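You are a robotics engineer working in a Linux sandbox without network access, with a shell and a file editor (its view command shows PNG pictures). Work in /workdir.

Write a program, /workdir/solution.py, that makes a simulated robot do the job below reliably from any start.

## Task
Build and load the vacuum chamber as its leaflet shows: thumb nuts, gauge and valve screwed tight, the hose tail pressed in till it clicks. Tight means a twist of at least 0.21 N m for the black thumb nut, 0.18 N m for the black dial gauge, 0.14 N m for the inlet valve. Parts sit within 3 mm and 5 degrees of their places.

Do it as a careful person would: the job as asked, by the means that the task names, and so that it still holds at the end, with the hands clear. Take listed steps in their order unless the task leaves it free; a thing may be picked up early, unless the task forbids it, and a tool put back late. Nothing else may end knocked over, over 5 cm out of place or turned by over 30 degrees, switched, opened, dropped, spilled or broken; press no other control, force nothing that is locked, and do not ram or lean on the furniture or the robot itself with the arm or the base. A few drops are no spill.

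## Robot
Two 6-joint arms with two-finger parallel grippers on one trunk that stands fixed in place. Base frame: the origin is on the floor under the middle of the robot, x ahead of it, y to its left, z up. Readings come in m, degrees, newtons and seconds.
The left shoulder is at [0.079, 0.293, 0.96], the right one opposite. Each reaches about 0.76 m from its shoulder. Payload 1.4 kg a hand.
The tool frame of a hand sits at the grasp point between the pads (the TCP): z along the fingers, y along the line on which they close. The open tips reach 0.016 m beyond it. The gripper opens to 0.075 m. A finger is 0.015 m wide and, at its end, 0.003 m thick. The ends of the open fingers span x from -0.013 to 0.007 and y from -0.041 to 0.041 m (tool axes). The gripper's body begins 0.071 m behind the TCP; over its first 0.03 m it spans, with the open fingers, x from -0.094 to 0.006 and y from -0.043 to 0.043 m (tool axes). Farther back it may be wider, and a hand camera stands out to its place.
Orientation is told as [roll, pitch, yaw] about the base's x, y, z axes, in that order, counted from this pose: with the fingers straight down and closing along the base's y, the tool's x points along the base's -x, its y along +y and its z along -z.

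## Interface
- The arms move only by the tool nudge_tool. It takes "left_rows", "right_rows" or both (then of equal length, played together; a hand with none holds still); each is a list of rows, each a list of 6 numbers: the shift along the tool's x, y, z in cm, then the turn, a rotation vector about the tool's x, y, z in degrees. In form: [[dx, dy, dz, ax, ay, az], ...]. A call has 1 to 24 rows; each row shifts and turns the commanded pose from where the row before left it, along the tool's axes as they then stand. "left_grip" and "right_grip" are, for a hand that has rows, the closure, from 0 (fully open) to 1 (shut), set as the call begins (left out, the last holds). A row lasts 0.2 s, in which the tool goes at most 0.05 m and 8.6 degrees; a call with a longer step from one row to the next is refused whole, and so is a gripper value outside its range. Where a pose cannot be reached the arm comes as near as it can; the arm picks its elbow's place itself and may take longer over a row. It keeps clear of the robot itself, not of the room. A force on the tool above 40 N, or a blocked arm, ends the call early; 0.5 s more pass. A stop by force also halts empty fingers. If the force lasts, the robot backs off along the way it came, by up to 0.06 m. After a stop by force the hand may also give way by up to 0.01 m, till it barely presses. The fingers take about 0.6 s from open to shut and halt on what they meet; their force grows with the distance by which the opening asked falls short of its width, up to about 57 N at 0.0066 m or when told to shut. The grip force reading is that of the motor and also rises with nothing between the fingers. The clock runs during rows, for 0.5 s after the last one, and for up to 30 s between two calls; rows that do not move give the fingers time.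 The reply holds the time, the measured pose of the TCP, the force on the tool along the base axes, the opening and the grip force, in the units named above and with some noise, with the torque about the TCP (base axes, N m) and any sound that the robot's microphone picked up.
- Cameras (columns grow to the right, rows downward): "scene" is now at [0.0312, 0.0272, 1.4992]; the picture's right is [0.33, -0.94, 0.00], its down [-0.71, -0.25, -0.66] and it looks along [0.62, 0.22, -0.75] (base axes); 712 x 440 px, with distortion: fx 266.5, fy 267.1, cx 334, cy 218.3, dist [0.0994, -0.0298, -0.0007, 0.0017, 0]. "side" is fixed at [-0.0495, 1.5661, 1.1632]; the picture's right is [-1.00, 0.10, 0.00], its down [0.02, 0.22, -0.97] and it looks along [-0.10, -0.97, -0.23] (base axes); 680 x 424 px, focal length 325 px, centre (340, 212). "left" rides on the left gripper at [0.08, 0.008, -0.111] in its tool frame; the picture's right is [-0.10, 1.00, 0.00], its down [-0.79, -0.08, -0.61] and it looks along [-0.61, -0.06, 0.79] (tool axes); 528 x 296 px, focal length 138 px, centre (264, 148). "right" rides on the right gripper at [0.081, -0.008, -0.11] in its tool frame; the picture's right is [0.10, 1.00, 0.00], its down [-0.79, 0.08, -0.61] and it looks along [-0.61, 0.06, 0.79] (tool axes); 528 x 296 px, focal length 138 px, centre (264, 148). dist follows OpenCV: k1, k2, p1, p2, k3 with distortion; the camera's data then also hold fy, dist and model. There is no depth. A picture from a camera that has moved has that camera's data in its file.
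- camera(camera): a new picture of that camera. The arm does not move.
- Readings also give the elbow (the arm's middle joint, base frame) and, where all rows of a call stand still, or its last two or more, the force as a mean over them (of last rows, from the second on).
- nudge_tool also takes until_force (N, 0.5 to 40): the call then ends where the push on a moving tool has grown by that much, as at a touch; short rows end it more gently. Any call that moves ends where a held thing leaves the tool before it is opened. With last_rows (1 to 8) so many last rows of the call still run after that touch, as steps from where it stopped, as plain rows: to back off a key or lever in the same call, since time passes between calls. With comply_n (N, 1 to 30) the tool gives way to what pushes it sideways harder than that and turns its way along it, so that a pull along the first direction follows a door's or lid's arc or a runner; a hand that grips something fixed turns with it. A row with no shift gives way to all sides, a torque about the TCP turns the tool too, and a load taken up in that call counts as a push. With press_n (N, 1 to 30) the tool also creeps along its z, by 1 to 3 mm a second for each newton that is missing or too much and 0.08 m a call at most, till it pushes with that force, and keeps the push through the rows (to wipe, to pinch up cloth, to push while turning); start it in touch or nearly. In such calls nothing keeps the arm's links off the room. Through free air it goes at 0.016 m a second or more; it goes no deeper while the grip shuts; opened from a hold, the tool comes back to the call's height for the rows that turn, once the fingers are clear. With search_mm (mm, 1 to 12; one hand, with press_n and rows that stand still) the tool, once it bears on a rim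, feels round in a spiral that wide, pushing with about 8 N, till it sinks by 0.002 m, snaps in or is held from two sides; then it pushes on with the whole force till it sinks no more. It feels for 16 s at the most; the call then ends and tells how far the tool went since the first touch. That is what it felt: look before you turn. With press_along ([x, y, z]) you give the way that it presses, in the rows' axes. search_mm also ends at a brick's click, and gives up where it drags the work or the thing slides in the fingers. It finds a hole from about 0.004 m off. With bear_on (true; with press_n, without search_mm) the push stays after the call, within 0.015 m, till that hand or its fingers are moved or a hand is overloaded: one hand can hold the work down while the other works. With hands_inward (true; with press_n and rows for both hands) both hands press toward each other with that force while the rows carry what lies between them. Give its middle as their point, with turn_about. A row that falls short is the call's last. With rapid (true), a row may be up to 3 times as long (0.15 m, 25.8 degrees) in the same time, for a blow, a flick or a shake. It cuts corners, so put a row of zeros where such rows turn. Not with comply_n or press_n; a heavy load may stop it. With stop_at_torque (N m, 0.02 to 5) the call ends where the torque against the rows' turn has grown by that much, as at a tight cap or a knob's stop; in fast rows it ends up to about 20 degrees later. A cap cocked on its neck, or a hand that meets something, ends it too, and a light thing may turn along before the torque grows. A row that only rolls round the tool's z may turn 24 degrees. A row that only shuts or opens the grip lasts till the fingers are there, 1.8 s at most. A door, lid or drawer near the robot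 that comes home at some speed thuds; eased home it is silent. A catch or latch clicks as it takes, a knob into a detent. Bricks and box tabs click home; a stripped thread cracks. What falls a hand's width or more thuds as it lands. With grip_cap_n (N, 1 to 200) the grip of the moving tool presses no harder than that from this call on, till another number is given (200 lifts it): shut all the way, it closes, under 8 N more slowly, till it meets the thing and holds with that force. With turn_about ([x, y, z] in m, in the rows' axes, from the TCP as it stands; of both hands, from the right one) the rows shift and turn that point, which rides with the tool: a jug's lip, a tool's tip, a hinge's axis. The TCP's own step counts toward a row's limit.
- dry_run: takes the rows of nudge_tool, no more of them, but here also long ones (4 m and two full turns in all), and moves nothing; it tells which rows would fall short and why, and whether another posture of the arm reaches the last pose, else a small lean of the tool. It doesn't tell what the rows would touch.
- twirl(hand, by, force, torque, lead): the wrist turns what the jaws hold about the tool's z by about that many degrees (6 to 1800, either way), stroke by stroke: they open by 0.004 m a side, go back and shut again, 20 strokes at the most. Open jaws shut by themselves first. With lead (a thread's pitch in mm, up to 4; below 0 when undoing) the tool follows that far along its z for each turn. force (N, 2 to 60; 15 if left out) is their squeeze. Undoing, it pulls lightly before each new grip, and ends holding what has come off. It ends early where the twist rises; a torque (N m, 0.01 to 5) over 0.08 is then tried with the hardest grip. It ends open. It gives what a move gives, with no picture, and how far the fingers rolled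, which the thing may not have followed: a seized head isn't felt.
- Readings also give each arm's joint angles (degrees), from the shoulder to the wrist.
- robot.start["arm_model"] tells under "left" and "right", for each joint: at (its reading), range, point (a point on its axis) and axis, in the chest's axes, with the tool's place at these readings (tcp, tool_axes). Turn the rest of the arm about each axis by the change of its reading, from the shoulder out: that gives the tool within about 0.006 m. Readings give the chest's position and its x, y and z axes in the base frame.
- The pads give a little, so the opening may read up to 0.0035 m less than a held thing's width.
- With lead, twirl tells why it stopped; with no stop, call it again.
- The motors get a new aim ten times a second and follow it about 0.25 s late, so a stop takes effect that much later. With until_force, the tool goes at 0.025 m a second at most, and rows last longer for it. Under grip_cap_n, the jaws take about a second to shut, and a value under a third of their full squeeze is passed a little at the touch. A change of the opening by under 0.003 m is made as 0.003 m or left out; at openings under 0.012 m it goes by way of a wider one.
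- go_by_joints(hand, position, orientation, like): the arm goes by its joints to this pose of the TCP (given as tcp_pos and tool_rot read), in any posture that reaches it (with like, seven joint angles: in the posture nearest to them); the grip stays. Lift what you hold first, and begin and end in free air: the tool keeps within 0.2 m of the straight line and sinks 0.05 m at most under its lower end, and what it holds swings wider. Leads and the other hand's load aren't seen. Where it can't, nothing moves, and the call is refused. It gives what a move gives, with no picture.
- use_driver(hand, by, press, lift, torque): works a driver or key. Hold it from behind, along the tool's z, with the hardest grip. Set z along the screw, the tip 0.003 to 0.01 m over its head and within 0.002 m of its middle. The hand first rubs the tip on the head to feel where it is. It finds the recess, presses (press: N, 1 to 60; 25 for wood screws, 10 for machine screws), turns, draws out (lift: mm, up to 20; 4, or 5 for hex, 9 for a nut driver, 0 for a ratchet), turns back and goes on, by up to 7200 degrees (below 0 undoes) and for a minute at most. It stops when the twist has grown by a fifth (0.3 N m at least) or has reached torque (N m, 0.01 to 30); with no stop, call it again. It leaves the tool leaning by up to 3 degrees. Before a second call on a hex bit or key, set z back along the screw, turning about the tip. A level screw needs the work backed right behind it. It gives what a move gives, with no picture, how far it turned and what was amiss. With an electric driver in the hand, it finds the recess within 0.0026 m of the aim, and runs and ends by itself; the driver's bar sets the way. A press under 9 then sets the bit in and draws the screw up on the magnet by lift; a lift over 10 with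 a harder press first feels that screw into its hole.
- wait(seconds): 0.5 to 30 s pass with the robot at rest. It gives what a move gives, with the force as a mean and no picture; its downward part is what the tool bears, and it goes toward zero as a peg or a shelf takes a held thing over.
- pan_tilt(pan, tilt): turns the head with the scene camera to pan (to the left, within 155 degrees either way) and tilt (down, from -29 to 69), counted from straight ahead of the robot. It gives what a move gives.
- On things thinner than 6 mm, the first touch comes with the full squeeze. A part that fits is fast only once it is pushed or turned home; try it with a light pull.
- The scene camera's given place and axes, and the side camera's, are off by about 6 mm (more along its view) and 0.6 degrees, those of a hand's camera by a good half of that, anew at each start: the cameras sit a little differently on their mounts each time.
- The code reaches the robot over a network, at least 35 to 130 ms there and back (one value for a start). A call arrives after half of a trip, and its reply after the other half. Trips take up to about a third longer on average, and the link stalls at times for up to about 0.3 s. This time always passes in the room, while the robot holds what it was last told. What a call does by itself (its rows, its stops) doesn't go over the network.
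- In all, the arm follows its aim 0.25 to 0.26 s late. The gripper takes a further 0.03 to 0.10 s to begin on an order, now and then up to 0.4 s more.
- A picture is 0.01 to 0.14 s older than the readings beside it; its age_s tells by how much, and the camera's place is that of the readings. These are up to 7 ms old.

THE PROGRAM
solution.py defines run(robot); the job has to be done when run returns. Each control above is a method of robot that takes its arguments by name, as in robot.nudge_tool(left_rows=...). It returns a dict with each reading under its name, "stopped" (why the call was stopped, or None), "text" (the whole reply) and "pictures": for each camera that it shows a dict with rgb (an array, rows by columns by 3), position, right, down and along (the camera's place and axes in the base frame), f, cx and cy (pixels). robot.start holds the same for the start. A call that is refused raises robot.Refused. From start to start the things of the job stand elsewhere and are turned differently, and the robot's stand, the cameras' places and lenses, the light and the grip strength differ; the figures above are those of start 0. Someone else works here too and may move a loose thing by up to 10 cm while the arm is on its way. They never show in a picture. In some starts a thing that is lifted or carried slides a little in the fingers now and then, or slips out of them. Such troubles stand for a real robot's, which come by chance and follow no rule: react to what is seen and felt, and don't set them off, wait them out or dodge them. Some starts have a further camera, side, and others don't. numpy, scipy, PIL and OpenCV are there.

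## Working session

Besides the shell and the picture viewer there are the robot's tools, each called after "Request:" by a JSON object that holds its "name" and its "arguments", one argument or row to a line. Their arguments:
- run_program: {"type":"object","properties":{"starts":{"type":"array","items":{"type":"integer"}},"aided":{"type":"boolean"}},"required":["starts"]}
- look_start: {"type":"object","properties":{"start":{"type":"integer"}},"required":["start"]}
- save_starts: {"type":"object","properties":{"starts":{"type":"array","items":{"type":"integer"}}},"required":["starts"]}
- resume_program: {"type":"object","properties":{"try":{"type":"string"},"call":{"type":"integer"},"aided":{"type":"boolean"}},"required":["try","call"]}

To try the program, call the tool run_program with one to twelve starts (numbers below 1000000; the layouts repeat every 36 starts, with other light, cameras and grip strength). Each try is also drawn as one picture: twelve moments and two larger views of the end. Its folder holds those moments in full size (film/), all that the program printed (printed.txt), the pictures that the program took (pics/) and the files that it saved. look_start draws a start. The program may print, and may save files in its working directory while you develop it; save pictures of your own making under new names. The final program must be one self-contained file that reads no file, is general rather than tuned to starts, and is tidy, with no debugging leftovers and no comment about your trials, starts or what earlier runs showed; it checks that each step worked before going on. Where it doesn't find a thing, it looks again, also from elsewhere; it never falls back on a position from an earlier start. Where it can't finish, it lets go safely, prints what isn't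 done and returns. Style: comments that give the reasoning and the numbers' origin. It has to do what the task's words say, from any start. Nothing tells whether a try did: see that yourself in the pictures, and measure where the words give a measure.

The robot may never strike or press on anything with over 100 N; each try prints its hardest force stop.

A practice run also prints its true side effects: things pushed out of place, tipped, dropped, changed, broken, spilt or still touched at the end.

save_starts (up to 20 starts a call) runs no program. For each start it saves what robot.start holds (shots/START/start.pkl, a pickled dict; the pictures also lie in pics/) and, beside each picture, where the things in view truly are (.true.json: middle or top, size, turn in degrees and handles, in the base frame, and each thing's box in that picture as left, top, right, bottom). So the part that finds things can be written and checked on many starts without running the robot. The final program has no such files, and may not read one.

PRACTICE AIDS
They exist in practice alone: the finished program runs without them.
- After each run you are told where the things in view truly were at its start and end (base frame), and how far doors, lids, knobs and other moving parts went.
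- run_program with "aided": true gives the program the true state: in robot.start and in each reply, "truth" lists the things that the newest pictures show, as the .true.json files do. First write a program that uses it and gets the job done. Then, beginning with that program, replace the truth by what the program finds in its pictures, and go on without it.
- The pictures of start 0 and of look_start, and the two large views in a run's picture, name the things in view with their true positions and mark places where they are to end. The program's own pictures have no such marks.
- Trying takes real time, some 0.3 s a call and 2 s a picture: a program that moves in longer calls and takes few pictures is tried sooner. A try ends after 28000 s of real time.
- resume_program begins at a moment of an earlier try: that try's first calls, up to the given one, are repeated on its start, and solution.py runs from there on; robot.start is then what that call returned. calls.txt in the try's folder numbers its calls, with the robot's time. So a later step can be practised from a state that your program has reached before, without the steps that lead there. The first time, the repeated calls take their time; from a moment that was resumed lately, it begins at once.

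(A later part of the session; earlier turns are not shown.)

```bash
cd /workdir && cat src/f_parts.py src/g_finding.py
```

```text
# ---------------------------------------------------------------------------
# The parts. Sizes (mm) were measured from close-up pictures. A part's origin is the
# middle of the face it stands on; the base's label and the gauge's dial face its -y.
# ---------------------------------------------------------------------------

TABLE = 0.74
LIGHT, BLUE, RED = (0.87, -0.35, 0.35), (-0.4, -0.5, 0.8), (-0.3, 0.95, 0)
STEEL_ON_BLUE, STEEL_ON_WOOD, BRASS = (0.94, 0.2, -0.3), (0, -0.7, 0.7), (0, 0.5, -0.85)
HAZE = (-0.3, -3, 1.5)  # the tube's tint is faint, so it counts threefold
FLOOR, ROD_TOP, VALVE_TOP, RECESS = 12.8, 160, 43.7, 1.3
RODS = [(0, 74), (-56.7, -47.6), (56.7, -47.6)]
POCKETS = (-24, 0, 24)
PORTS = {"gauge": (-32, 0), "valve": (32, 0)}


def mark(radius, z, **more):
    """A circle drawn on a face: the mouth of a hole."""
    return Round(radius, (z - 0.1, z), edges="t", clear=True, **more)


def base_solids():
    solids = [Round(88, (0, FLOOR), tone=BLUE),
              Round(46.25, (FLOOR, 26.3), hole=43.65, edges="tT", tone=STEEL_ON_BLUE),
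              box((-30.2, 30.2), (-76, -70.1), (FLOOR, 12.9), edges="t", tone=STEEL_ON_BLUE)]
    for side in (1, -1):
        solids.append(box((-30, 30), (-1.6, 1.6), (FLOOR, 20.7), at=(0, 17.75 * side), edges="t", tone=STEEL_ON_BLUE))
        solids.append(box((-1.7, 1.7), (-8, 8), (FLOOR, 20.7), at=(40.3 * side, 0), edges="t", tone=STEEL_ON_BLUE))
    for at in RODS:
        solids += [hexagon(7.6, (FLOOR, 18.4), at=at, edges="t", tone=STEEL_ON_BLUE),
                   Round(3.9, (18.4, 132), at=at, edges="s"), Round(3.9, (132, ROD_TOP), at=at, edges="ts")]
    return solids


def lid_solids():
    a = np.arange(72) * 5 * DEG
    circle = np.column_stack([np.cos(a), np.sin(a)])
    rim = np.vstack([63 * circle] + [14.1 * circle[::3] + at for at in RODS])
    solids = [Prism(rim[ConvexHull(rim).vertices], (0, 6), edges="t", tone=STEEL_ON_WOOD)]
    solids += [mark(4.6, 6, at=at, tone=DARK) for at in RODS]
    for at in PORTS.values():
        solids += [Round(18.3, (6, 6.5), at=at, edges="t", tone=BRASS), hexagon(15, (6.5, 16), at=at, edges=""),
                   mark(7, 14.7, at=at, tone=DARK)]
    return solids


def cradle_walls():
    return ([box((-37.5, 37.5), (-2, 2), (0, 20), at=(0, 13 * side)) for side in (1, -1)]
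            + [box((-1.2, 1.2), (-15, 15), (0, 20), at=(x, 0)) for x in (-36.3, -12, 12, 36.3)]
            + [box((-37.5, 37.5), (-15, 15), (0, 4))])


def stem(radius):
    """Its end is left out: over a hole, that is easily taken for the hole's rim."""
    return Round(radius, (-11, 0), edges="s")


def gauge_solids():
    dial = pose(turn(90 * DEG * EX), (0, 0, 41.8 * MM))
    return [Round(26.2, (-11.4, 11.2), frame=dial), box((-6.7, 6.7), (-6.7, 6.7), (3, 17), edges="s"),
            Round(9.5, (0, 3), edges="bs"), stem(5.9)]


def valve_solids():
    return [hexagon(11.4, (0, 8), edges="bs"), Round(10.9, (8, 30), edges="s"), Round(9.5, (30, VALVE_TOP), edges="ts"),
            mark(5, VALVE_TOP, tone=DARK), box((-16.5, 16.5), (-19, -14.7), (15.3, 24), tone=RED), stem(5.9)]


TRAY_TOP = 18
PEGS = [(56 * k, 0) for k in range(-2, 3)]
TRAY_PLACES = [("washer", (*at, 26.4)) for at in PEGS[:3]] + [("ring", (*at, 26.4)) for at in PEGS[3:]] + [
    ("gauge", (-106, 66, TRAY_TOP)), ("valve", (-48, 66, TRAY_TOP)), ("tail", (-3.7, 66, TRAY_TOP))] + [
    ("blank", (38 + 45 * k, 66, 4.4)) for k in range(3)]

# kind: (solids as the cameras see them, how many times it repeats in a full turn; 0 for round)
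SHAPES = {
    "base": (base_solids(), 1),
    "black gasket": ([Round(59.8, (0, 4), hole=48.5, edges="tbTB", tone=DARK)], 0),
    "cradle": ([box((-37.5, 37.5), (-15, 15), (0, 20), tone=LIGHT)] + [
        box((-10.2, 10.2), (-10.5, 10.5), (19.9, 20), at=(x, 0), edges="t", tone=DARK, clear=True) for x in POCKETS], 2),
    "blank": ([box((-10, 10), (-10, 10), (0, 79.5))], 4),
    "sinker": ([box((-38.8, 38.8), (-14.8, 14.8), (0, 12), edges="ts"), Round(6.5, (12, 24), edges="ts"),
                box((-38.4, 38.4), (-14.4, 14.4), (-0.05, 0), edges="b", clear=True)], 2),
    "tube": ([Glass(54, (0, 110), hole=48.8, edges="s", tone=HAZE, clear=True)], 0),
    "red gasket": ([Round(59.8, (0, 10), hole=46.8, edges="tbT", tone=RED)], 0),
    "lid": (lid_solids(), 1),
    "washer": ([Round(11, (0, 2), edges=""), mark(11, 2.1), mark(4.45, 2.1)], 0),
    "nut": ([Round(14.8, (5.9, 15.4), tone=DARK), Round(9, (0, 5.9), edges=""), mark(4, 15.4, tone=DARK),
             mark(8.6, -0.05, tone=BRASS), mark(4, -0.05, tone=DARK)], 0),
    "ring": ([Round(10, (0, 3), hole=6.8, edges="tbT", tone=BLUE)], 0),
    "gauge": (gauge_solids(), 1),
    "valve": (valve_solids(), 1),
    "tail": ([Round(7.4, (0, 9.6)), Round(4.2, (9.6, 33), edges="ts"), stem(4.2)], 0),
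    "rod": ([Round(3.9, (-12, 0), edges="s"), mark(3.9, 0.05)], 0),  # its free end
    "port": ([Round(13, (-9.5, -RECESS), edges=""), mark(7, 0.05 - RECESS, tone=DARK)], 0),  # its top
    "collar": ([Round(13, (-9.5, 0), edges=""), Round(18.3, (-10, -9.5), edges="t", tone=BRASS)], 0),  # of a port
    "tray": ([box((-141.6, 147.8), (-26, 94), (0, TRAY_TOP), edges="tb")], 1),
}
BODIES = {  # where what a finger meets differs from what a camera sees
    "cradle": cradle_walls(),
    "tube": SHAPES["tube"][0],
    "lid": [solid for solid in SHAPES["lid"][0] if not solid.clear] + [Round(20, (-12, 0))],
    "battens": [Round(70, (0, 8))],  # under the black gasket; a fingertip may rest on them
    "stand": [box((-45, 45), (-34, 34), (0, 11.5))],  # under the lid
    "clutter": [box((190, 600), (-60, 130), (0, 45)), box((170, 600), (130, 400), (0, 100))],  # right of the tray
    "tray": SHAPES["tray"][0] + [Round(5.5, (TRAY_TOP, 26), at=at) for at in PEGS],
}
PLAINNESS = {"tube": 0.5, "base": 0.65, "lid": 0.65, "valve": 0.65, "gauge": 0.65}  # how well its edges show
# Other ways to lie after a fall, the easiest to right first: (tilt about y, turn about its own axis), in degrees.
# At 28, 105 and 150 degrees it stays only if propped; let go so, it drops into the rest listed before.
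RESTS = {"blank": [(90, 0)], "tube": [(90, 0)], "nut": [(28, 0), (90, 0), (105, 0), (180, 0)],
         "cradle": [(28, 0), (28, 90), (90, 0), (105, 0), (90, 90), (180, 0)],
         "sinker": [(28, 0), (28, 90), (90, 0), (90, 90), (124, 90), (150, 90), (180, 0)],
         "valve": [(60, 90), (90, -15), (90, -90), (90, -165), (116, 90), (180, 0)],
         "gauge": [(68, 0), (68, 180), (90, 90), (90, -90)], "tail": [(90, 0), (97, 0)]}
REVERSIBLE = ("blank", "washer", "ring", "black gasket", "tube")
STEMMED = ("valve", "gauge", "tail")  # these hardly stand on the table


class Thing:
    """A part or an obstacle, at the pose T."""

    def __init__(self, kind, T, body=None):
        self.kind, self.T = kind, T
        self.solids, self.symmetry = SHAPES.get(kind, ([], 1))
        self.body = body or BODIES.get(kind) or [s for s in self.solids if not s.clear]
        self.corners = np.vstack([apply(s.frame, np.column_stack([ring, np.full(len(ring), z)]))
                                  for s in self.body for ring in [s.footprint()]
                                  for z in np.linspace(s.low, s.high, int((s.high - s.low) / 0.03) + 2)])
        self.bounds, self.plainness = (self.corners.min(0), self.corners.max(0)), PLAINNESS.get(kind, 1)
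        self.middle, self.size = np.mean(self.bounds, 0) * (EZ if kind == "lid" else 1), np.ptp(self.bounds, axis=0)
        self.fitted = self.on_tray = False  # built into the chamber; still in its place on the tray
        self.sought = False  # searched for since it was last handled: a fainter match will then do
        self.taken_from = T, False  # its pose, and whether on the tray, when it was last taken
        self.missed = []  # the grips that have failed on it since, as (the arm's side, the tool's axes)
        self.slack = self.twist = 0.0  # of a screw: its way down to its seat; the last twist read on it

    def distance(self, points, far):
        """Distance of points from the thing; any over `far` may be given as too small, but not under it."""
        p = apply(inverse(self.T), points)
        distance = norm(np.maximum(np.maximum(self.bounds[0] - p, p - self.bounds[1]), 0))
        near = distance < far
        if near.any():
            distance[near] = np.min([s.distance(p[near]) for s in self.body], 0)
        return distance

    def shadow_distance(self, points):
        """Distance of points from the thing as seen from above; negative inside its outline."""
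        hull = ConvexHull(apply(self.T, self.corners)[:, :2]).equations
        return (points[..., :2] @ hull[:, :2].T + hull[:, 2]).max(-1)

    def alike(self, T, any_turn=False):
        """The poses that look the same as T, or all its turns about its own axis."""
        step = 2 * np.pi / self.symmetry if self.symmetry and not any_turn else 10 * DEG
        return [T @ flat(yaw=yaw) for yaw in np.arange(0, 2 * np.pi - 1e-6, step)]

    def rests(self):
        """The rotations in which it can lie, upright first."""
        return [turn(tilt * DEG * EY) @ turn(spin * DEG * EZ) for tilt, spin in [(0, 0)] + RESTS.get(self.kind, [])]

    def laid_out(self, rest, place, step=30 * DEG, every=False):
        """Its poses on a level place, in a rest turned `every` way, or each way that looks different."""
        repeats = 1 if every or abs(rest[2, 2]) < 0.99 else self.symmetry or 360
        T = pose(rest, -np.r_[(rest @ self.middle)[:2], (self.corners @ rest[2]).min()])
        return [flat(*place, yaw) @ T for yaw in np.arange(0, 2 * np.pi / repeats - 1e-6, step)]

    def right_way_up(self, T):
        flip = pose(turn(np.pi * EX), 2 * self.middle[2] * EZ)
        return T @ flip if self.kind in REVERSIBLE and T[2, 2] < -0.1 else T


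def tray_parts(tray):
    parts = [Thing(kind, tray.T @ pose(at=np.array(at) * MM)) for kind, at in TRAY_PLACES]
    for part in parts:
        part.on_tray = True
    return parts


def joined(main, parts):
    """The solids of a thing and of the parts on it, in its own axes."""
    return [solid.moved(inverse(main.T) @ thing.T) for thing in (main, *parts) for solid in thing.solids]


# ---------------------------------------------------------------------------
# Finding parts: colours tell roughly where one lies, its edges then tell exactly.
# Every camera is balanced so that the table's wood has one colour. The others are given
# against that, as logarithms: brightness, red over green, blue over the other two.
# ---------------------------------------------------------------------------

WOOD = np.array([135.0, 120.0, 82.0])
COLOURS = {  # mean and spread, measured on the parts
    "wood": ((-0.04, 0, 0), (0.18, 0.045, 0.06)),
    "pale": ((0.36, 0.03, -0.08), (0.12, 0.05, 0.08)),
    "haze": ((0.03, -0.11, 0.15), (0.18, 0.045, 0.06)),
    "grey": ((0.08, -0.17, 0.29), (0.22, 0.06, 0.08)),
    "white": ((0.6, -0.11, 0.3), (0.18, 0.06, 0.08)),
    "black": ((-1.0, -0.1, 0.27), (0.3, 0.12, 0.18)),
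    "blue": ((-0.27, -0.41, 0.84), (0.3, 0.16, 0.22)),
    "red": ((-0.3, 0.65, -0.39), (0.25, 0.22, 0.22)),
    "brass": ((-0.15, 0, -0.35), (0.35, 0.08, 0.18)),
}


def around(radius, z, at=(0, 0), count=12):
    a = 2 * np.pi * np.arange(count) / count
    return np.column_stack([at[0] + radius * np.cos(a), at[1] + radius * np.sin(a), 0 * a + z])


def grid(xs, ys, z):
    return np.stack(np.meshgrid(xs, ys, z), -1).reshape(-1, 3).astype(float)


def beside(colours, x, y, z):
    """One group of points for each side of a rectangle."""
    return ([(colours, grid((-0.6 * x, 0, 0.6 * x), (side * y,), z)) for side in (1, -1)]
            + [(colours, grid((-x, x), (-0.3 * y, 0, 0.3 * y), z))])


# kind: (height of its foot over the table, [(colours, points in mm)]); a "-" before colours means "not".
# The first group is the same whichever way the part is turned.
PAINT = {
    "base": (0, [("blue", np.vstack([around(80, 12, count=18), around(62, 12)])), ("-blue", around(99, 6, count=18))]),
    "tray": (0, [("pale", around(20, 18)), ("pale", grid(np.arange(-130, 140, 33), (-18, 22), 18)),
                 ("-pale", np.vstack([grid(np.arange(-120, 140, 40), (-42,), 0), grid((-156, 162), (-10, 20), 9)])),
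                 ("-wood pale", np.vstack([around(7, 27, at, 6) for at in PEGS]))]),
    "lid": (12, [("grey", around(5, 6, count=4)),
                 ("grey", np.vstack([grid((-12, 0, 12), (30, 45), 6), grid((-40, -20, 0, 20, 40), (-33, -46), 6)])),
                 ("-grey white", np.vstack([around(12, 16, at, 6) for at in PORTS.values()])),
                 ("-grey", np.array([(0, -74, 6), (-62, 45, 6), (62, 45, 6), (-76, 0, 6), (76, 0, 6)])),
                 ("grey", np.array([(0.85 * x, 0.85 * y, 6) for x, y in RODS]))]),
    "red gasket": (0, [("red", around(54, 8, count=20)), ("-red", np.vstack([around(36, 5), around(72, 5)]))]),
    "black gasket": (12, [("black", around(54, 3, count=20)), ("-black", around(38, 3)), ("-black", around(70, 3))]),
    "cradle": (0, [("white grey", around(10, 20)), ("white grey", grid((-32, -16, 16, 32), (-11, 0, 11), 20)),
                   ("-white", grid(POCKETS, (0,), 20)), *beside("white", 36, 13, 20)[::2],
                   *beside("-white grey", 52, 30, 10)]),
    "sinker": (0, [("grey", around(11, 12)), ("grey", grid((-32, -18, 18, 32), (-9, 0, 9), 12)),
                   *beside("-grey white", 49, 26, 6)]),
    "tube": (0, [("haze grey", np.vstack([around(42, z) for z in (10, 55, 100)])),
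                 ("-haze grey", around(130, 55)), ("-haze grey", grid((0,), (-66, 66), (30, 55, 80)))]),
    "nut": (0, [("black", around(9, 13, count=8)), ("-black", around(26, 7)), ("wood haze", around(26, 7))]),
}


def wood_gains(views, table):
    """Gains that give the table its standard colour; most of these points show bare wood."""
    seen = [sample(view.rgb, pixels)[view.usable(pixels)] for view in views for pixels in [view.project(table)]]
    return WOOD / np.maximum(np.median(np.vstack(seen), 0), 10)


def colour_shares(view):
    """For each colour a picture of how surely a pixel has it."""
    r, g, b = np.log((cv2.GaussianBlur(view.balanced, (0, 0), 0.6) + 3) / (WOOD + 3)).transpose(2, 0, 1)
    colour = np.dstack([(r + g + b) / 3, r - g, b - (r + g) / 2])
    odds = {name: np.exp(-0.5 * np.sum(((colour - mean) / spread) ** 2, -1))
            for name, (mean, spread) in COLOURS.items()}
    total = sum(odds.values()) + 0.003
    return {name: odd / total for name, odd in odds.items()}


def paint_score(view, paint, places, yaw):
    """How well the colours round each place suit the part: 0 to 1."""
    score = np.ones(len(places))
    for colours, points in paint:
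        live = np.flatnonzero(score > 0.15)
        pixels = view.project(places[live, None] + apply(flat(yaw=yaw), points * MM))
        usable = view.usable(pixels)
        u, v = np.moveaxis(np.round(pixels).astype(int) * usable[..., None], -1, 0)
        share = sum(view.shares[name][v, u] for name in colours.lstrip("-").split())
        share = 1 - share if colours[0] == "-" else share
        score[live] *= np.sum(share * usable, 1) / np.maximum(usable.sum(1), 0.6 * len(points))
    return score * (score > 0.15)


def candidates(view, kind, low, high, known, count):
    """The likeliest poses of a part on the table between two corners, best first, with their scores."""
    foot, paint = PAINT[kind]
    view.shares = view.shares or colour_shares(view)
    size, symmetry = max(norm(points[:, :2]).max() for _, points in paint) * MM, SHAPES[kind][1]
    step = np.clip(size / 15, 3 * MM, 6 * MM)
    places = grid(np.arange(low[0], high[0], step), np.arange(low[1], high[1], step), TABLE + foot * MM)
    places = places[paint_score(view, paint[:1], places, 0) > 0.3]
    for thing in known:
        places = places[thing.shadow_distance(places) > 8 * MM]
    yaws = np.arange(0, 2 * np.pi / symmetry, 1.5 * step / size) if symmetry and kind != "base" else [0.0]
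    scores = np.array([paint_score(view, paint, places, yaw) for yaw in yaws])
    best, found = scores.max(0), []
    while len(found) < count and best.any():
        k = best.argmax()
        found.append((flat(*places[k], yaws[scores[:, k].argmax()]), best[k]))
        best = np.where(norm(places - places[k]) < max(0.025, 0.3 * size), 0, best)
    return found


def search(views, kind, low, high, known, count=1):
    """Fits of up to `count` parts of a kind, sought by colour in the first view and checked by their edges in all.

    Even the tube matches by over 0.5, a chance place by 0.25 at the most.
    """
    sought, found = Thing(kind, np.eye(4)), []
    solids = joined(sought, tray_parts(sought) if kind == "tray" else [])
    others = [(thing.solids, thing.T) for thing in known]
    for T, score in candidates(views[0], kind, low, high, known, count + 12):
        if len(found) >= count and score < 0.8 * found[count - 1][0]:
            break
        # The base's colour is the same all round: only its rods and rails tell its turn.
        fits = [Fit(views[:1], solids, T @ flat(yaw=yaw * DEG), (8, 8, 0.5, 0.1, 0.1, 6), others, (4, 3, 2, 1.5))
                for yaw in (range(0, 360, 10) if kind == "base" else [0])]
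        fit = max((Fit(nearest_views(views, T), solids, fit.T, (8, 8, 5, 1, 1, 6), others, (6, 4, 3, 2, 1.5, 1.5))
                   for fit in fits), key=lambda fit: fit.match)
        note("  candidate", kind, fit.T[:3, 3] * 1000, score, fit.match)  #dev
        if fit.match > 0.37 and all(norm((fit.T - other.T)[:3, 3]) > 20 * MM for _, other in found):
            found = sorted(found + [(score * fit.match, fit)], key=lambda f: -f[0])
    return [fit for merit, fit in found[:count] if merit > 0.15 * PLAINNESS.get(kind, 1)]


def nearest_views(views, T, count=6):
    """The first view, and the nearest others that show a place."""
    showing = [view for view in views[1:] if view.usable(view.project(T[:3, 3] + 0.01 * EZ))]
    return views[:1] + sorted(showing, key=lambda view: norm(view.T[:3, 3] - T[:3, 3]))[:count]


def table_edges(view):
    """The x of the table's front edge and the y of its left end: where the wood's colour ends."""
    view.shares = view.shares or colour_shares(view)
    xs, ys = np.arange(0.1, 0.6, 4 * MM), np.arange(-0.3, 0.9, 4 * MM)
    pixels = view.project(grid(xs, ys, TABLE)).reshape(len(ys), len(xs), 2)
    wood = (sample(view.shares["wood"] + view.shares["pale"], pixels) > 0.7) & view.usable(pixels)
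    front = np.argmax(wood[ys < 0.35].mean(0) > 0.55)
    return xs[front], ys[np.flatnonzero(wood[:, front + 2:].mean(1) > 0.5)[-1]]
```

```bash
cd /workdir && cat src/k_handling.py
```

```text
# ---------------------------------------------------------------------------
# Handling: taking a part, bringing it over its place under both hands' cameras, setting it in.
# ---------------------------------------------------------------------------

SQUEEZE = {"ring": 8, "washer": 40, "cradle": 20, "black gasket": 20, "red gasket": 20, "nut": 40,
           "sinker": 35, "gauge": 35, "valve": 35, "tube": 45}  # N; the rest take the full grip
FULL_SQUEEZE = 200
LIFT, HOVER = 26 * MM, 13 * MM
APPROACH = {"base": 40 * MM, "tube": 42 * MM}  # the fingers' way down, where it is longer than LIFT
NO_OFFSET = np.zeros(6)


def nearest_turn(T, like, symmetry):
    """T turned about its own axis, as its symmetry allows, to lie as near as it can to `like`."""
    angle = yaw_of(inverse(T) @ like)
    return T @ flat(yaw=angle - (wrapped(angle, 2 * np.pi / symmetry) if symmetry else 0))


def pushing(*forces):
    return [np.r_[force, 0, 0, 0] for force in forces]


class Seat:
    """Where a part goes: `at` in the target's axes. Heights over that, in mm: `entry`, where it first meets
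    what guides it; `rise`, from where it comes straight down; `drop`, where it is let go. It has `play` to
    each side, and its yaw matters as much as it moves a point at `lever`. It comes from `aside` of a neighbour,
    and on its way down it `passes` closely round a part."""

    def __init__(self, target, at, entry, rise, play, lever=0, drop=0, aside=0 * EX, passes=None):
        self.target, self.expected, self.at = target, target.T, pose(at=np.array(at) * MM)
        self.entry, self.rise, self.play, self.lever, self.drop = np.array([entry, rise, play, lever, drop]) * MM
        self.aside, self.passes, self.eyes = aside * MM, passes, []  # the last: the hands whose cameras see it

    @property
    def place(self):
        return self.target.T @ self.at

    def facing(self, T, arm):
        """T turned as near to the held part as the seat allows."""
        return nearest_turn(T, arm.part, arm.held.symmetry if self.lever else 0)


class Handling(Seeking):
    # ----- taking

    def on_table(self, thing, T=None):
        """The end of a plan at which a part lies now, or would lie at T."""
        there = thing if T is None else Thing(thing.kind, T)
        poses = [there.T] if toppled(there.T) else thing.alike(there.T)
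        return poses, APPROACH.get(thing.kind, LIFT), SIDE_ROOM, self.standing([thing]) + [there]

    def find_again(self, thing, arm, doubt=8 * MM, seen=None):
        """Look at a part from nearby; returns its pose as this arm reads it, which was `seen` last time."""
        view, correction = self.look(arm), np.eye(4)
        if thing.on_tray or thing.fitted:  # a small part's own outline tells its distance poorly
            correction, seen = self.anchored(view, self.one("tray" if thing.on_tray else "base")), None
        T = thing.T if seen is None else seen
        fit = self.sight(view, thing, T, doubt, *((0.1, 0.2) if thing.on_tray else (1.2, 5)))
        note("  sight", thing.kind, (fit.T[:3, 3] - thing.T[:3, 3]) * 1000, yaw_of(fit.T @ inverse(thing.T)) / DEG, fit.match, fit.seen)  #dev
        if fit.seen > 0.2:  # else it is hidden from here, and the grip will tell
            # A part that was moved a little still matches by up to 0.5.
            least = 0.35 if thing.sought or thing.on_tray or thing.fitted else 0.55
            if fit.match < least * (1 if thing.kind == "lid" else thing.plainness):  # the lid shows well on wood
                raise Missing(thing)
            self.set_pose(thing, fit.T)
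            T = fit.T
        T = inverse(correction) @ T
        return turned(pose(thing.T[:3, :3], T[:3, 3]), yaw_of(T @ inverse(thing.T)) * EZ)

    def reach_for(self, plan, thing, side_room=SIDE_ROOM, find=None):
        """Bring the open fingers round a part; returns the grip's pose in the tool's axes."""
        arm, held_at = plan.arm, inverse(thing.T) @ plan.poses[0] @ plan.grip.T
        way = upright_ways(arm, thing.T @ held_at, APPROACH.get(thing.kind, LIFT))
        self.make_room(arm, way)
        arm.set_opening(plan.grip.span + 2 * side_room)
        self.go(arm, way[-1])
        T = find() if find else self.find_again(thing, arm, (25 if thing.kind in PAINT else 10) * MM)
        arm.move(arm.hover(T @ held_at, 10 * MM, aside=3.5 * MM), 0.01)
        goal = (find() if find else self.find_again(thing, arm, seen=T)) @ held_at
        arm.trim(goal, side_room / 10, 25 * MM * (thing.kind == "blank"))  # its pocket keeps a blank from turning
        if 0 < plan.grip.tip < 1 * MM:  # a thin part on a bare top: the fingertips have to rest on that
            arm.swing_to(goal[2, 3] + 3 * MM)
            arm.dip(goal[2, 3] - 5 * MM)
            goal[2, 3] = arm.tool[2, 3] + plan.grip.tip
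        else:
            arm.swing_to(goal[2, 3])
        note("  at grasp", (arm.tool[:3, 3] - goal[:3, 3]) * 1000, turn_vector(arm.tool @ inverse(goal)) / DEG)  #dev
        if norm(arm.tool[:3, 3] - goal[:3, 3]) > 6 * MM:
            thing.missed.append((arm.side, goal[:3, :3]))
            raise Failed(f"the fingers do not get round the {thing.kind}")
        return inverse(arm.tool) @ goal

    def close_on(self, arm, thing, grip):
        arm.grip(0, grip_cap_n=SQUEEZE.get(thing.kind, FULL_SQUEEZE))
        note("  opening", arm.opening * 1000, arm.reading("finger_force"))  #dev
        # The pads give by up to 3.5 mm; a curved wall reads 2 mm thicker than it is.
        if not max(grip.width - 4 * MM, 1 * MM) < arm.opening < grip.width + 4 * MM:
            thing.missed.append((arm.side, arm.tool[:3, :3]))
            raise Failed(f"the fingers closed to {arm.opening / MM:.1f} mm on the {thing.kind}")

    def take(self, plan, thing):
        arm, grip, miss = plan.arm, plan.grip, self.reach_for(plan, thing)
        self.close_on(arm, thing, grip)
        if thing.on_tray:  # a strained hand would jam the part in its pocket
            arm.rest()
        # The closing fingers centre the part between them, and square it.
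        in_hand = shifted(turned(miss, np.cross(miss[:3, 1], EY)), -miss[1, 3] * EY) @ inverse(grip.T)
        arm.held, arm.in_hand, arm.as_taken, arm.grasp = thing, in_hand, in_hand, grip
        thing.taken_from, thing.missed, start = (thing.T, thing.on_tray), [], arm.tool
        thing.on_tray = thing.fitted = thing.sought = False
        arm.rise(LIFT)
        if (arm.tool - start)[2, 3] < LIFT / 3:
            T, thing.on_tray = thing.taken_from
            self.let_go(arm, T, LIFT, SIDE_ROOM)
            raise Failed(f"the {thing.kind} does not come up")
        self.check_hold(arm, [self.look(arm)], 0.03)

    def check_hold(self, arm, views, margin, correction=np.eye(4)):
        """See how the part sits in the fingers; a change has to match better by `margin`.

        Between the pads a part can only slide, and swing about the line of grip.
        """
        thing, tool = arm.held, correction @ arm.tool
        if not arm.holds:
            raise Failed(f"the {thing.kind} has left the fingers")
        line, scale = tool[:3, 1], np.repeat([MM, DEG], 3)
        level = unit(np.cross(line, EZ))
        pads = pose(np.column_stack([level, line, np.cross(level, line)]), apply(tool, 10 * MM * EZ))
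        own = inverse(tool @ arm.as_taken) @ pads
        to_part = np.kron(np.eye(2), own[:3, :3])
        to_part[:3, 3:] = np.cross(own[:3, 3], own[:3, :3].T).T
        spread = np.diag([2, 1.5, 2, 3, 5, 3] if arm.grasp.rough else [2, 0.5, 2, 0.5, 1.5, 0.7])
        sight = unit(apply(inverse(pads), views[0].T[:3, 3]) * [1, 0, 1])
        if len(views) == 1 and thing.kind in ("washer", "ring", "nut"):  # a small outline tells little of its distance
            spread[:3, :3] -= 1.7 * np.outer(sight, sight)
        steps = np.vstack([spread[::2, ::2]] + [(*far * sight[::2], 0) for far in (3, 6) if len(views) > 1])
        spread = to_part * scale @ spread

        def best(slips, prior=None):
            starts = [pads @ nudged(scale * [x, 0, z, 0, swing, 0]) @ inverse(pads) @ tool @ arm.in_hand
                      for x, z, swing in slips]
            return max((self.fit(views, thing, spread @ spread.T, start if prior is None else prior,
                                 (3, 2, 1.5, 1.5), start) for start in starts), key=lambda fit: fit.odds)

        fit = best([(0, 0, 0), *steps, *-steps], tool @ arm.as_taken)
        if fit.match < (0.8 if thing.kind == "blank" else 0.45):  # its long edges still match if it slides along them
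            far = best([*itertools.product([0], (0, -5, -10), range(-24, 25, 8)), (0, -15, 0), (0, -20, 0)])
            if far.match > fit.match + 0.11:
                fit, arm.as_taken = far, inverse(tool) @ far.T
                note("    SLID")  #dev
        kept = self.fit(views, thing, [0.01] * 6, tool @ arm.in_hand, (1.5,))
        change = inverse(pads) @ fit.T @ inverse(tool @ arm.in_hand) @ pads  #dev
        note("    held", change[:3, 3] * 1000, turn_vector(change) / DEG, fit.match, kept.match, fit.seen, arm.opening * 1000)  #dev
        if max(fit.match, kept.match) < 0.2 * thing.plainness and fit.seen > 0.4:
            raise Failed(f"the {thing.kind} is not seen in the fingers")
        margin = 0.3 if thing.kind in ("washer", "tube") else margin  # what lies behind easily passes for their edges
        if fit.match > max(kept.match + margin, 0.3 * thing.plainness):
            arm.in_hand = inverse(tool) @ fit.T

    # ----- lining up

    def in_seat(self, thing, seat):
        """The end of a plan at which a part is let go in its seat."""
        poses = thing.alike(lifted(seat.place, seat.drop), any_turn=not seat.lever)
        return poses, seat.rise - seat.drop, SEAT_ROOM, self.standing([thing])

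    def carry(self, arm, seat):
        """Bring the held part over its seat, turned as suits the way it now sits in the fingers."""
        thing, actual = arm.held, copy.copy(arm.grasp)
        actual.T, actual.cost = inverse(arm.in_hand), -20
        plan = best_plan([arm], thing, [self.in_seat(thing, seat)], [actual, arm.grasp])
        if not plan.arm:
            raise Failed(f"the {thing.kind} can't be set in with this grip")
        mouth = lifted(plan.poses[0], seat.entry - seat.drop)
        way = upright_ways(arm, mouth @ plan.grip.T, seat.rise - seat.entry)
        tops = arm.chain.solve(np.array([shifted(arm.chain.tool(way[-1]), k * seat.aside) for k in (0, 1, 2)]))
        roomy = arm.room(tops) > DEG
        roomy[roomy] = Space(arm, self.standing()).clearance(tops[roomy], arm.opening) > 4 * MM
        self.make_room(arm, way)
        self.go(arm, tops[max(np.flatnonzero(roomy), default=0)], 0.02)
        foot = apply(mouth, thing.corners[::max(len(thing.corners) // 12, 1)] * [1, 1, 0.3])
        other, camera = self.other(arm), arm.chain.tool(way[0]) @ arm.mount
        by_feel = seat.target.kind == "rod"
        seat.eyes = [arm, other] if not by_feel and self.watch(other, foot, camera, way) else [arm]
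        self.come_over(arm, seat, self.sight_seat(arm, seat, [arm]))
        checkpoint(self, "over " + thing.kind)  #dev

    def pass_over(self, arm, gate):
        """Lower the tube through a pose where it clears the sinker's corners by only 7 mm."""
        arm.move(arm.hover(gate, 10 * MM))
        arm.trim(gate, 1.2 * MM)
        arm.swing_to(gate[2, 3] - 3 * MM)
        note("    gate", (arm.part - gate)[:3, 3] * 1000)  #dev
        arm.move(lifted(gate, -25 * MM) @ inverse(arm.in_hand), 0.005)

    def come_over(self, arm, seat, goal):
        """Go to hover over a pose of the held part, by stages: a part that lands on something presses only lightly."""
        if seat.passes and arm.part[2, 3] > seat.passes.T[2, 3] + 15 * MM:
            self.pass_over(arm, lifted(goal, seat.passes.T[2, 3] + 12 * MM - goal[2, 3]))
        start, end = arm.tool, shifted(arm.hover(goal, HOVER), seat.aside)
        heights = [start[2, 3] - 40 * MM] * bool(seat.aside.any() and start[2, 3] - end[2, 3] > 50 * MM)
        for height in heights + [end[2, 3]]:
            arm.move(shifted(end, (start - end)[:3, 3] * (height - end[2, 3]) / max(start[2, 3] - end[2, 3], MM)), 0.006)
            if arm.tool[2, 3] > height + 12 * MM:
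                raise Failed(f"the {arm.held.kind} meets something on its way down")

    def sight_seat(self, arm, seat, eyes):
        """See how the held part and its seat lie; returns the seat's mouth as the arm reads it."""
        snapshot(self, seat, eyes)  #dev
        views, target, base = [self.look(hand) for hand in eyes], seat.target, self.one("base")
        correction = [self.anchored(view, base) for view in views][0]
        if target is not base:
            others = self.hiding(target, *[t for t in (base, self.one("lid")) if target.kind in ("rod", "port")])
            spread = np.array([1, 1, 0.5, 0.3, 0.3, 1]) * len(views) / 2
            fit = Fit(views, target.solids, seat.expected, spread, others, (2.5, 2, 1.5, 1.5))
            note("    target", (fit.T[:3, 3] - seat.expected[:3, 3]) * 1000, fit.match, fit.seen)  #dev
            target.T = fit.T if fit.match > 0.3 and fit.seen > 0.6 else target.T
        if seat.passes and len(views) > 1 and not (seat.passes.sought or self.sits(seat.passes, views)):
            raise Missing(seat.passes)
        # Against the steel lid a single picture is faint: it has to speak clearly for a change.
        self.check_hold(arm, views, 0.15 if len(views) == 1 else 0, correction)
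        return seat.facing(inverse(correction) @ lifted(seat.place, seat.entry), arm)

    def line_up(self, arm, seat, offset=NO_OFFSET, within=0.3 * MM):
        """Bring the held part to a few millimetres over its seat's mouth, shifted and turned by `offset`."""
        for _ in range(7):
            mouth = self.sight_seat(arm, seat, seat.eyes)
            goal = shifted(turned(mouth, offset[3:]), offset[:3])
            miss, above = arm.landing_miss(goal), arm.part[2, 3] - goal[2, 3]
            askew = tilt_of(inverse(goal) @ arm.landing(goal))
            note("    miss", miss[:2] * 1000, miss[2] / DEG, "askew", askew / DEG, "above", above * 1000)  #dev
            wide = min(norm(miss[:2]), norm(miss[:2] + seat.aside[:2])) > 6 * MM
            if wide or abs(miss[2]) > 3 * DEG or askew > 2.5 * DEG or not 0.5 * MM < above < 2 * HOVER:
                self.come_over(arm, seat, goal)
            elif above < 8 * MM and norm(miss * [1, 1, seat.lever]) < 3 * MM:
                arm.trim(goal, max(within, seat.play / 3), seat.lever)
                return mouth
            # The wrist lifts the part as it steps outward, and lowers it as it steps inward.
            if arm.landing_miss(goal)[:2] @ unit(goal[:2, 3] - arm.chain.root[:2]) > 2 * MM:
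                arm.swing_to(goal[2, 3] + 5 * MM)
            arm.trim(goal, 0.8 * MM, seat.lever)
            arm.swing_to(goal[2, 3] + 5 * MM)
        raise Failed(f"the {arm.held.kind} does not come to rest over its seat")

    # ----- setting in and letting go

    def peck_in(self, arm, seat, pecks=9):
        """Sink the part into the mouth, and return that. While it lands on the rim, try where the hole most likely is.

        The hole is sought among guesses (x, y, z, yaw). The cameras place it to about 0.5 mm, now and then to 1.2;
        a single camera is less sure along its line of sight, and there the rim's height tells how far off it was.
        """
        depth, scale, count = min(7 * MM, seat.entry - seat.drop), np.array([1, 1, seat.lever]), 900
        sight = unit(arm.part[:3, 3] - (arm.tool @ arm.mount)[:3, 3]) * (2.0 if len(seat.eyes) == 1 else 0.5)
        guesses = (self.random.normal(size=(count, 4)) * self.random.choice([0.5, 0.5, 1.2], (count, 1))
                   + np.outer(self.random.normal(size=count), np.r_[sight, 0])) * MM / arm.held.plainness
        holes, rims, offset = guesses[:, [0, 1, 3]] * [1, 1, 0.6 * (seat.lever > 0)], [], NO_OFFSET
        odds, near = np.ones(count), np.exp(-cdist(holes, holes, "sqeuclidean") / (2 * seat.play ** 2))
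        for _ in range(pecks):
            mouth = self.line_up(arm, seat, offset)
            at, rim = -arm.landing_miss(mouth) * scale, np.median(rims) if rims else 0.3 * MM
            deep = min(rim, 0.3 * MM) + 0.6 * depth
            for beyond in (5 * MM, depth + 2 * MM, depth + 6 * MM):
                arm.dip(mouth[2, 3] - beyond)
                under = mouth[2, 3] - arm.part[2, 3]
                if under > deep or -(0.8 if rims else 2) * MM < under - rim < 1 * MM:
                    break
            note("    under", under * 1000, "at", at * 1000, (arm.part - mouth)[:2, 3] * 1000)  #dev
            if under > deep:
                return mouth
            rims.append(under)
            odds *= 1 - 0.8 * np.exp(-(norm(holes - at) / seat.play) ** 4)
            # The wrist and the pads give by about 0.3 mm under a peck.
            level = np.exp(-0.5 * ((np.median(rims[:3]) - 0.3 * MM + guesses[:, 2]) / (0.6 * MM)) ** 2) + 0.01
            x, y, yaw = holes[np.argmax(near @ (odds * level))] / np.maximum(scale, 1e-6)
            offset = np.array([x, y, 0, 0, 0, yaw])
            arm.swing_to(mouth[2, 3] - min(under, 0) + 4.5 * MM)
        return None

    def hook_on(self, arm, seat, back):
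        """Thread a washer or a nut on its rod, from `back` mm short of it, and return the seat's mouth.

        Tipped, it lets the edge of the rod's end reach into its hole even if it is 2 mm off. Drawing the hole's
        wall against the rod then centres it, and there it is levelled.
        """
        space = Space(arm, self.standing())

        def ease(tip):  # drawn away from the robot, it slides more readily
            q = arm.chain.solve(turned(lifted(arm.part, -HOVER), tip) @ inverse(arm.in_hand))
            return min(arm.room(q) / DEG, 8) - 2 * np.nan_to_num(space.crowding(q, arm.opening)) - 5 * tip @ arm.tool[:3, 1]

        tip = max((way * 17 * DEG * unit(arm.tool[:3, 1] * [1, 1, 0]) for way in (1, -1)), key=ease)
        ahead = unit(np.cross(EZ, tip))  # the side that is raised
        arm.move(shifted(turned(arm.part, tip), -back * MM * ahead) @ inverse(arm.in_hand), 0.015)
        mouth = self.line_up(arm, seat, np.r_[-back * MM * ahead, tip], 0.7 * MM)
        arm.dip(mouth[2, 3] - 4 * MM)
        if arm.part[2, 3] > mouth[2, 3] + 1.5 * MM:
            arm.dip(mouth[2, 3] - 5 * MM)
        def tell(label):  #dev
            d = (arm.part - mouth)[:3, 3] * 1000  #dev
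            note("    hook", label, np.array([d @ ahead, d @ unit(tip), d[2]]), "tip", tip @ arm.tool[:3, 1] / DEG, arm.reading("contact_force"))  #dev
        tell("touch")  #dev
        touch, point, force = arm.part[:3, 3], arm.in_hand[:3, 3], -2 * EZ
        if abs(touch[2] - mouth[2, 3]) > 3.3 * MM:  # whatever it rests on, that is not the rod's end
            return None
        for pull in (2.5, 4, 6):
            last, force = force, pull * ahead - 2 * EZ
            arm.move(shifted(arm.tool, 3 * MM * ahead - MM * EZ), 0.001, push=pushing(last, force), at=point)
            tell(f"swept{pull}")  #dev
            gone = arm.part[:3, 3] - touch
            if gone @ ahead > 11 * MM:
                return None
            if gone[2] < -2.5 * MM:
                break
        level = pose(mouth[:3, :3], arm.part[:3, 3] - 3 * MM * EZ)
        arm.move(level @ inverse(arm.in_hand), 0.012, push=pushing(force, 2.5 * (ahead - EZ), -2 * EZ), at=point)
        tell("level")  #dev
        level = arm.part[:3, 3]
        if touch[2] - level[2] < 3.5 * MM:
            return None
        arm.move(shifted(arm.tool, -3 * MM * ahead), push=pushing(-2 * EZ, -2 * ahead), at=point)
        tell("tug")  #dev
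        return mouth if (level - arm.part[:3, 3]) @ ahead < 7 * MM else None  # beside the rod it comes away

    def lower(self, arm, seat, mouth):
        """Go on down from the mouth, harder while the part sticks; tells whether it got there."""
        goal, point = lifted(mouth, seat.drop - seat.entry), arm.in_hand[:3, 3]
        for force in (1 if seat.drop else 2, 3, 5):
            arm.move(goal @ inverse(arm.in_hand), 0.003, push=pushing(0 * EZ, -force * EZ), at=point)
            short = arm.part[:3, 3] - goal[:3, 3]
            note("    down", short * 1000, turn_vector(arm.part @ inverse(goal)) / DEG)  #dev
            if short[2] < 2.5 * MM:
                break
        return short[2] < 2.5 * MM and norm(short[:2]) < seat.play + 4.5 * MM

    def set_in(self, arm, seat):
        if seat.drop >= seat.entry:  # the fingers can't follow it in, but it has play enough to fall into place
            mouth = self.line_up(arm, seat)
            return arm.swing_to(mouth[2, 3])
        over = arm.tool
        for back in (4, 7.5, 1, 5.5, None) if seat.target.kind == "rod" else [None]:
            mouth = self.hook_on(arm, seat, back) if back else self.peck_in(arm, seat)
            if mouth is not None and self.lower(arm, seat, mouth):
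                return None
            arm.rise(over[2, 3] - arm.tool[2, 3])
            arm.move(over)
        raise Failed(f"the {arm.held.kind} does not go into its seat")

    def let_go(self, arm, T, rise, side_room):
        thing, width = arm.held, arm.grasp.width
        arm.rest()
        arm.grip(width + 2 * side_room)
        thing.T, arm.held = T, None
        arm.rise(rise)

    def sits(self, thing, views):
        """Whether a part that was built in is seen in its place."""
        starts = [shifted(thing.T, 2 * MM * way) for way in (0 * EZ, EZ, EX, -EX, EY, -EY)]
        fit = max((self.fit(views, thing, (1, 1, 1.5, 1.5, 1.5, 3), reaches=(3, 2, 1.5, 1.5), start=start)
                   for start in starts), key=lambda fit: fit.match)
        note("  SITS", thing.kind, (fit.T - thing.T)[:3, 3] * 1000, turn_vector(fit.T @ inverse(thing.T)) / DEG, fit.match, fit.seen)  #dev
        return fit.match > 0.45 * thing.plainness and norm((fit.T - thing.T)[:3, 3]) < 4.5 * MM

    def sight_ring(self, ring, arm):
        """A ring's place in its port as this arm reads it, and how far beside that it lies: NaN if it isn't there."""
        view, port = self.look(arm), lifted(ring.T, RECESS * MM)
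        correction = self.anchored(view, self.one("base"))
        collar = Fit([view], SHAPES["collar"][0], port, (2, 2, 2, 0.3, 0.3, 0.1), reaches=(3, 2, 1.5, 1.5))
        T = shifted(ring.T, (collar.T - port)[:3, 3] * (collar.match > 0.4))
        fit = max((self.fit([view], ring, (3, 3, 0.7, 5, 5, 0.1), lifted(T, MM), (2, 1.5, 1.5), shifted(T, start))
                   for start in grid([-2, 0, 2], [-2, 0, 2], 1) * MM), key=lambda fit: fit.odds)
        note("  RING", (fit.T - T)[:3, 3] * 1000, fit.match, (T - ring.T)[:3, 3] * 1000, collar.match)  #dev
        return inverse(correction) @ T, (fit.T - T)[:2, 3] * (1 if fit.match > 0.45 else np.nan)

    def centre_ring(self, ring, arm):
        """A screw would wedge a ring that has caught on the rim of its recess into the hole. So the fingers
        close round the recess, to the ring's width, and push it in. Tells whether the ring is on its port."""
        for tip in (1, 0.3, 1.7, 0.6):  # mm over the rim; the hand's height is known no better than these differ
            off = self.sight_ring(ring, arm)[1]
            if not norm(off) > 1.4 * MM:  # in the recess it measures up to 1.1 mm
                return norm(off) >= 0
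            poses = [flat(*ring.T[:3, 3], np.arctan2(off[1], off[0]) + yaw * DEG) for yaw in (0, -20, 20, 160, 180, 200)]
            grips = [Grip((0, 0), 0, lean, 20, RECESS + tip, RECESS + tip + 2) for lean in LEANS]
            plan = best_plan(self.arms, ring, [(poses, LIFT, 5 * MM, self.standing([ring]))], grips)
            if plan.arm:
                arm = plan.arm
                note("  PUSH", arm.side, plan.cost, plan.grip.lean / DEG)  #dev
                self.reach_for(plan, ring, 5 * MM, lambda: self.sight_ring(ring, arm)[0])
                arm.grip(20 * MM)
                arm.grip(28 * MM)
                arm.rise(LIFT)
        return norm(self.sight_ring(ring, arm)[1]) < 3 * MM
```

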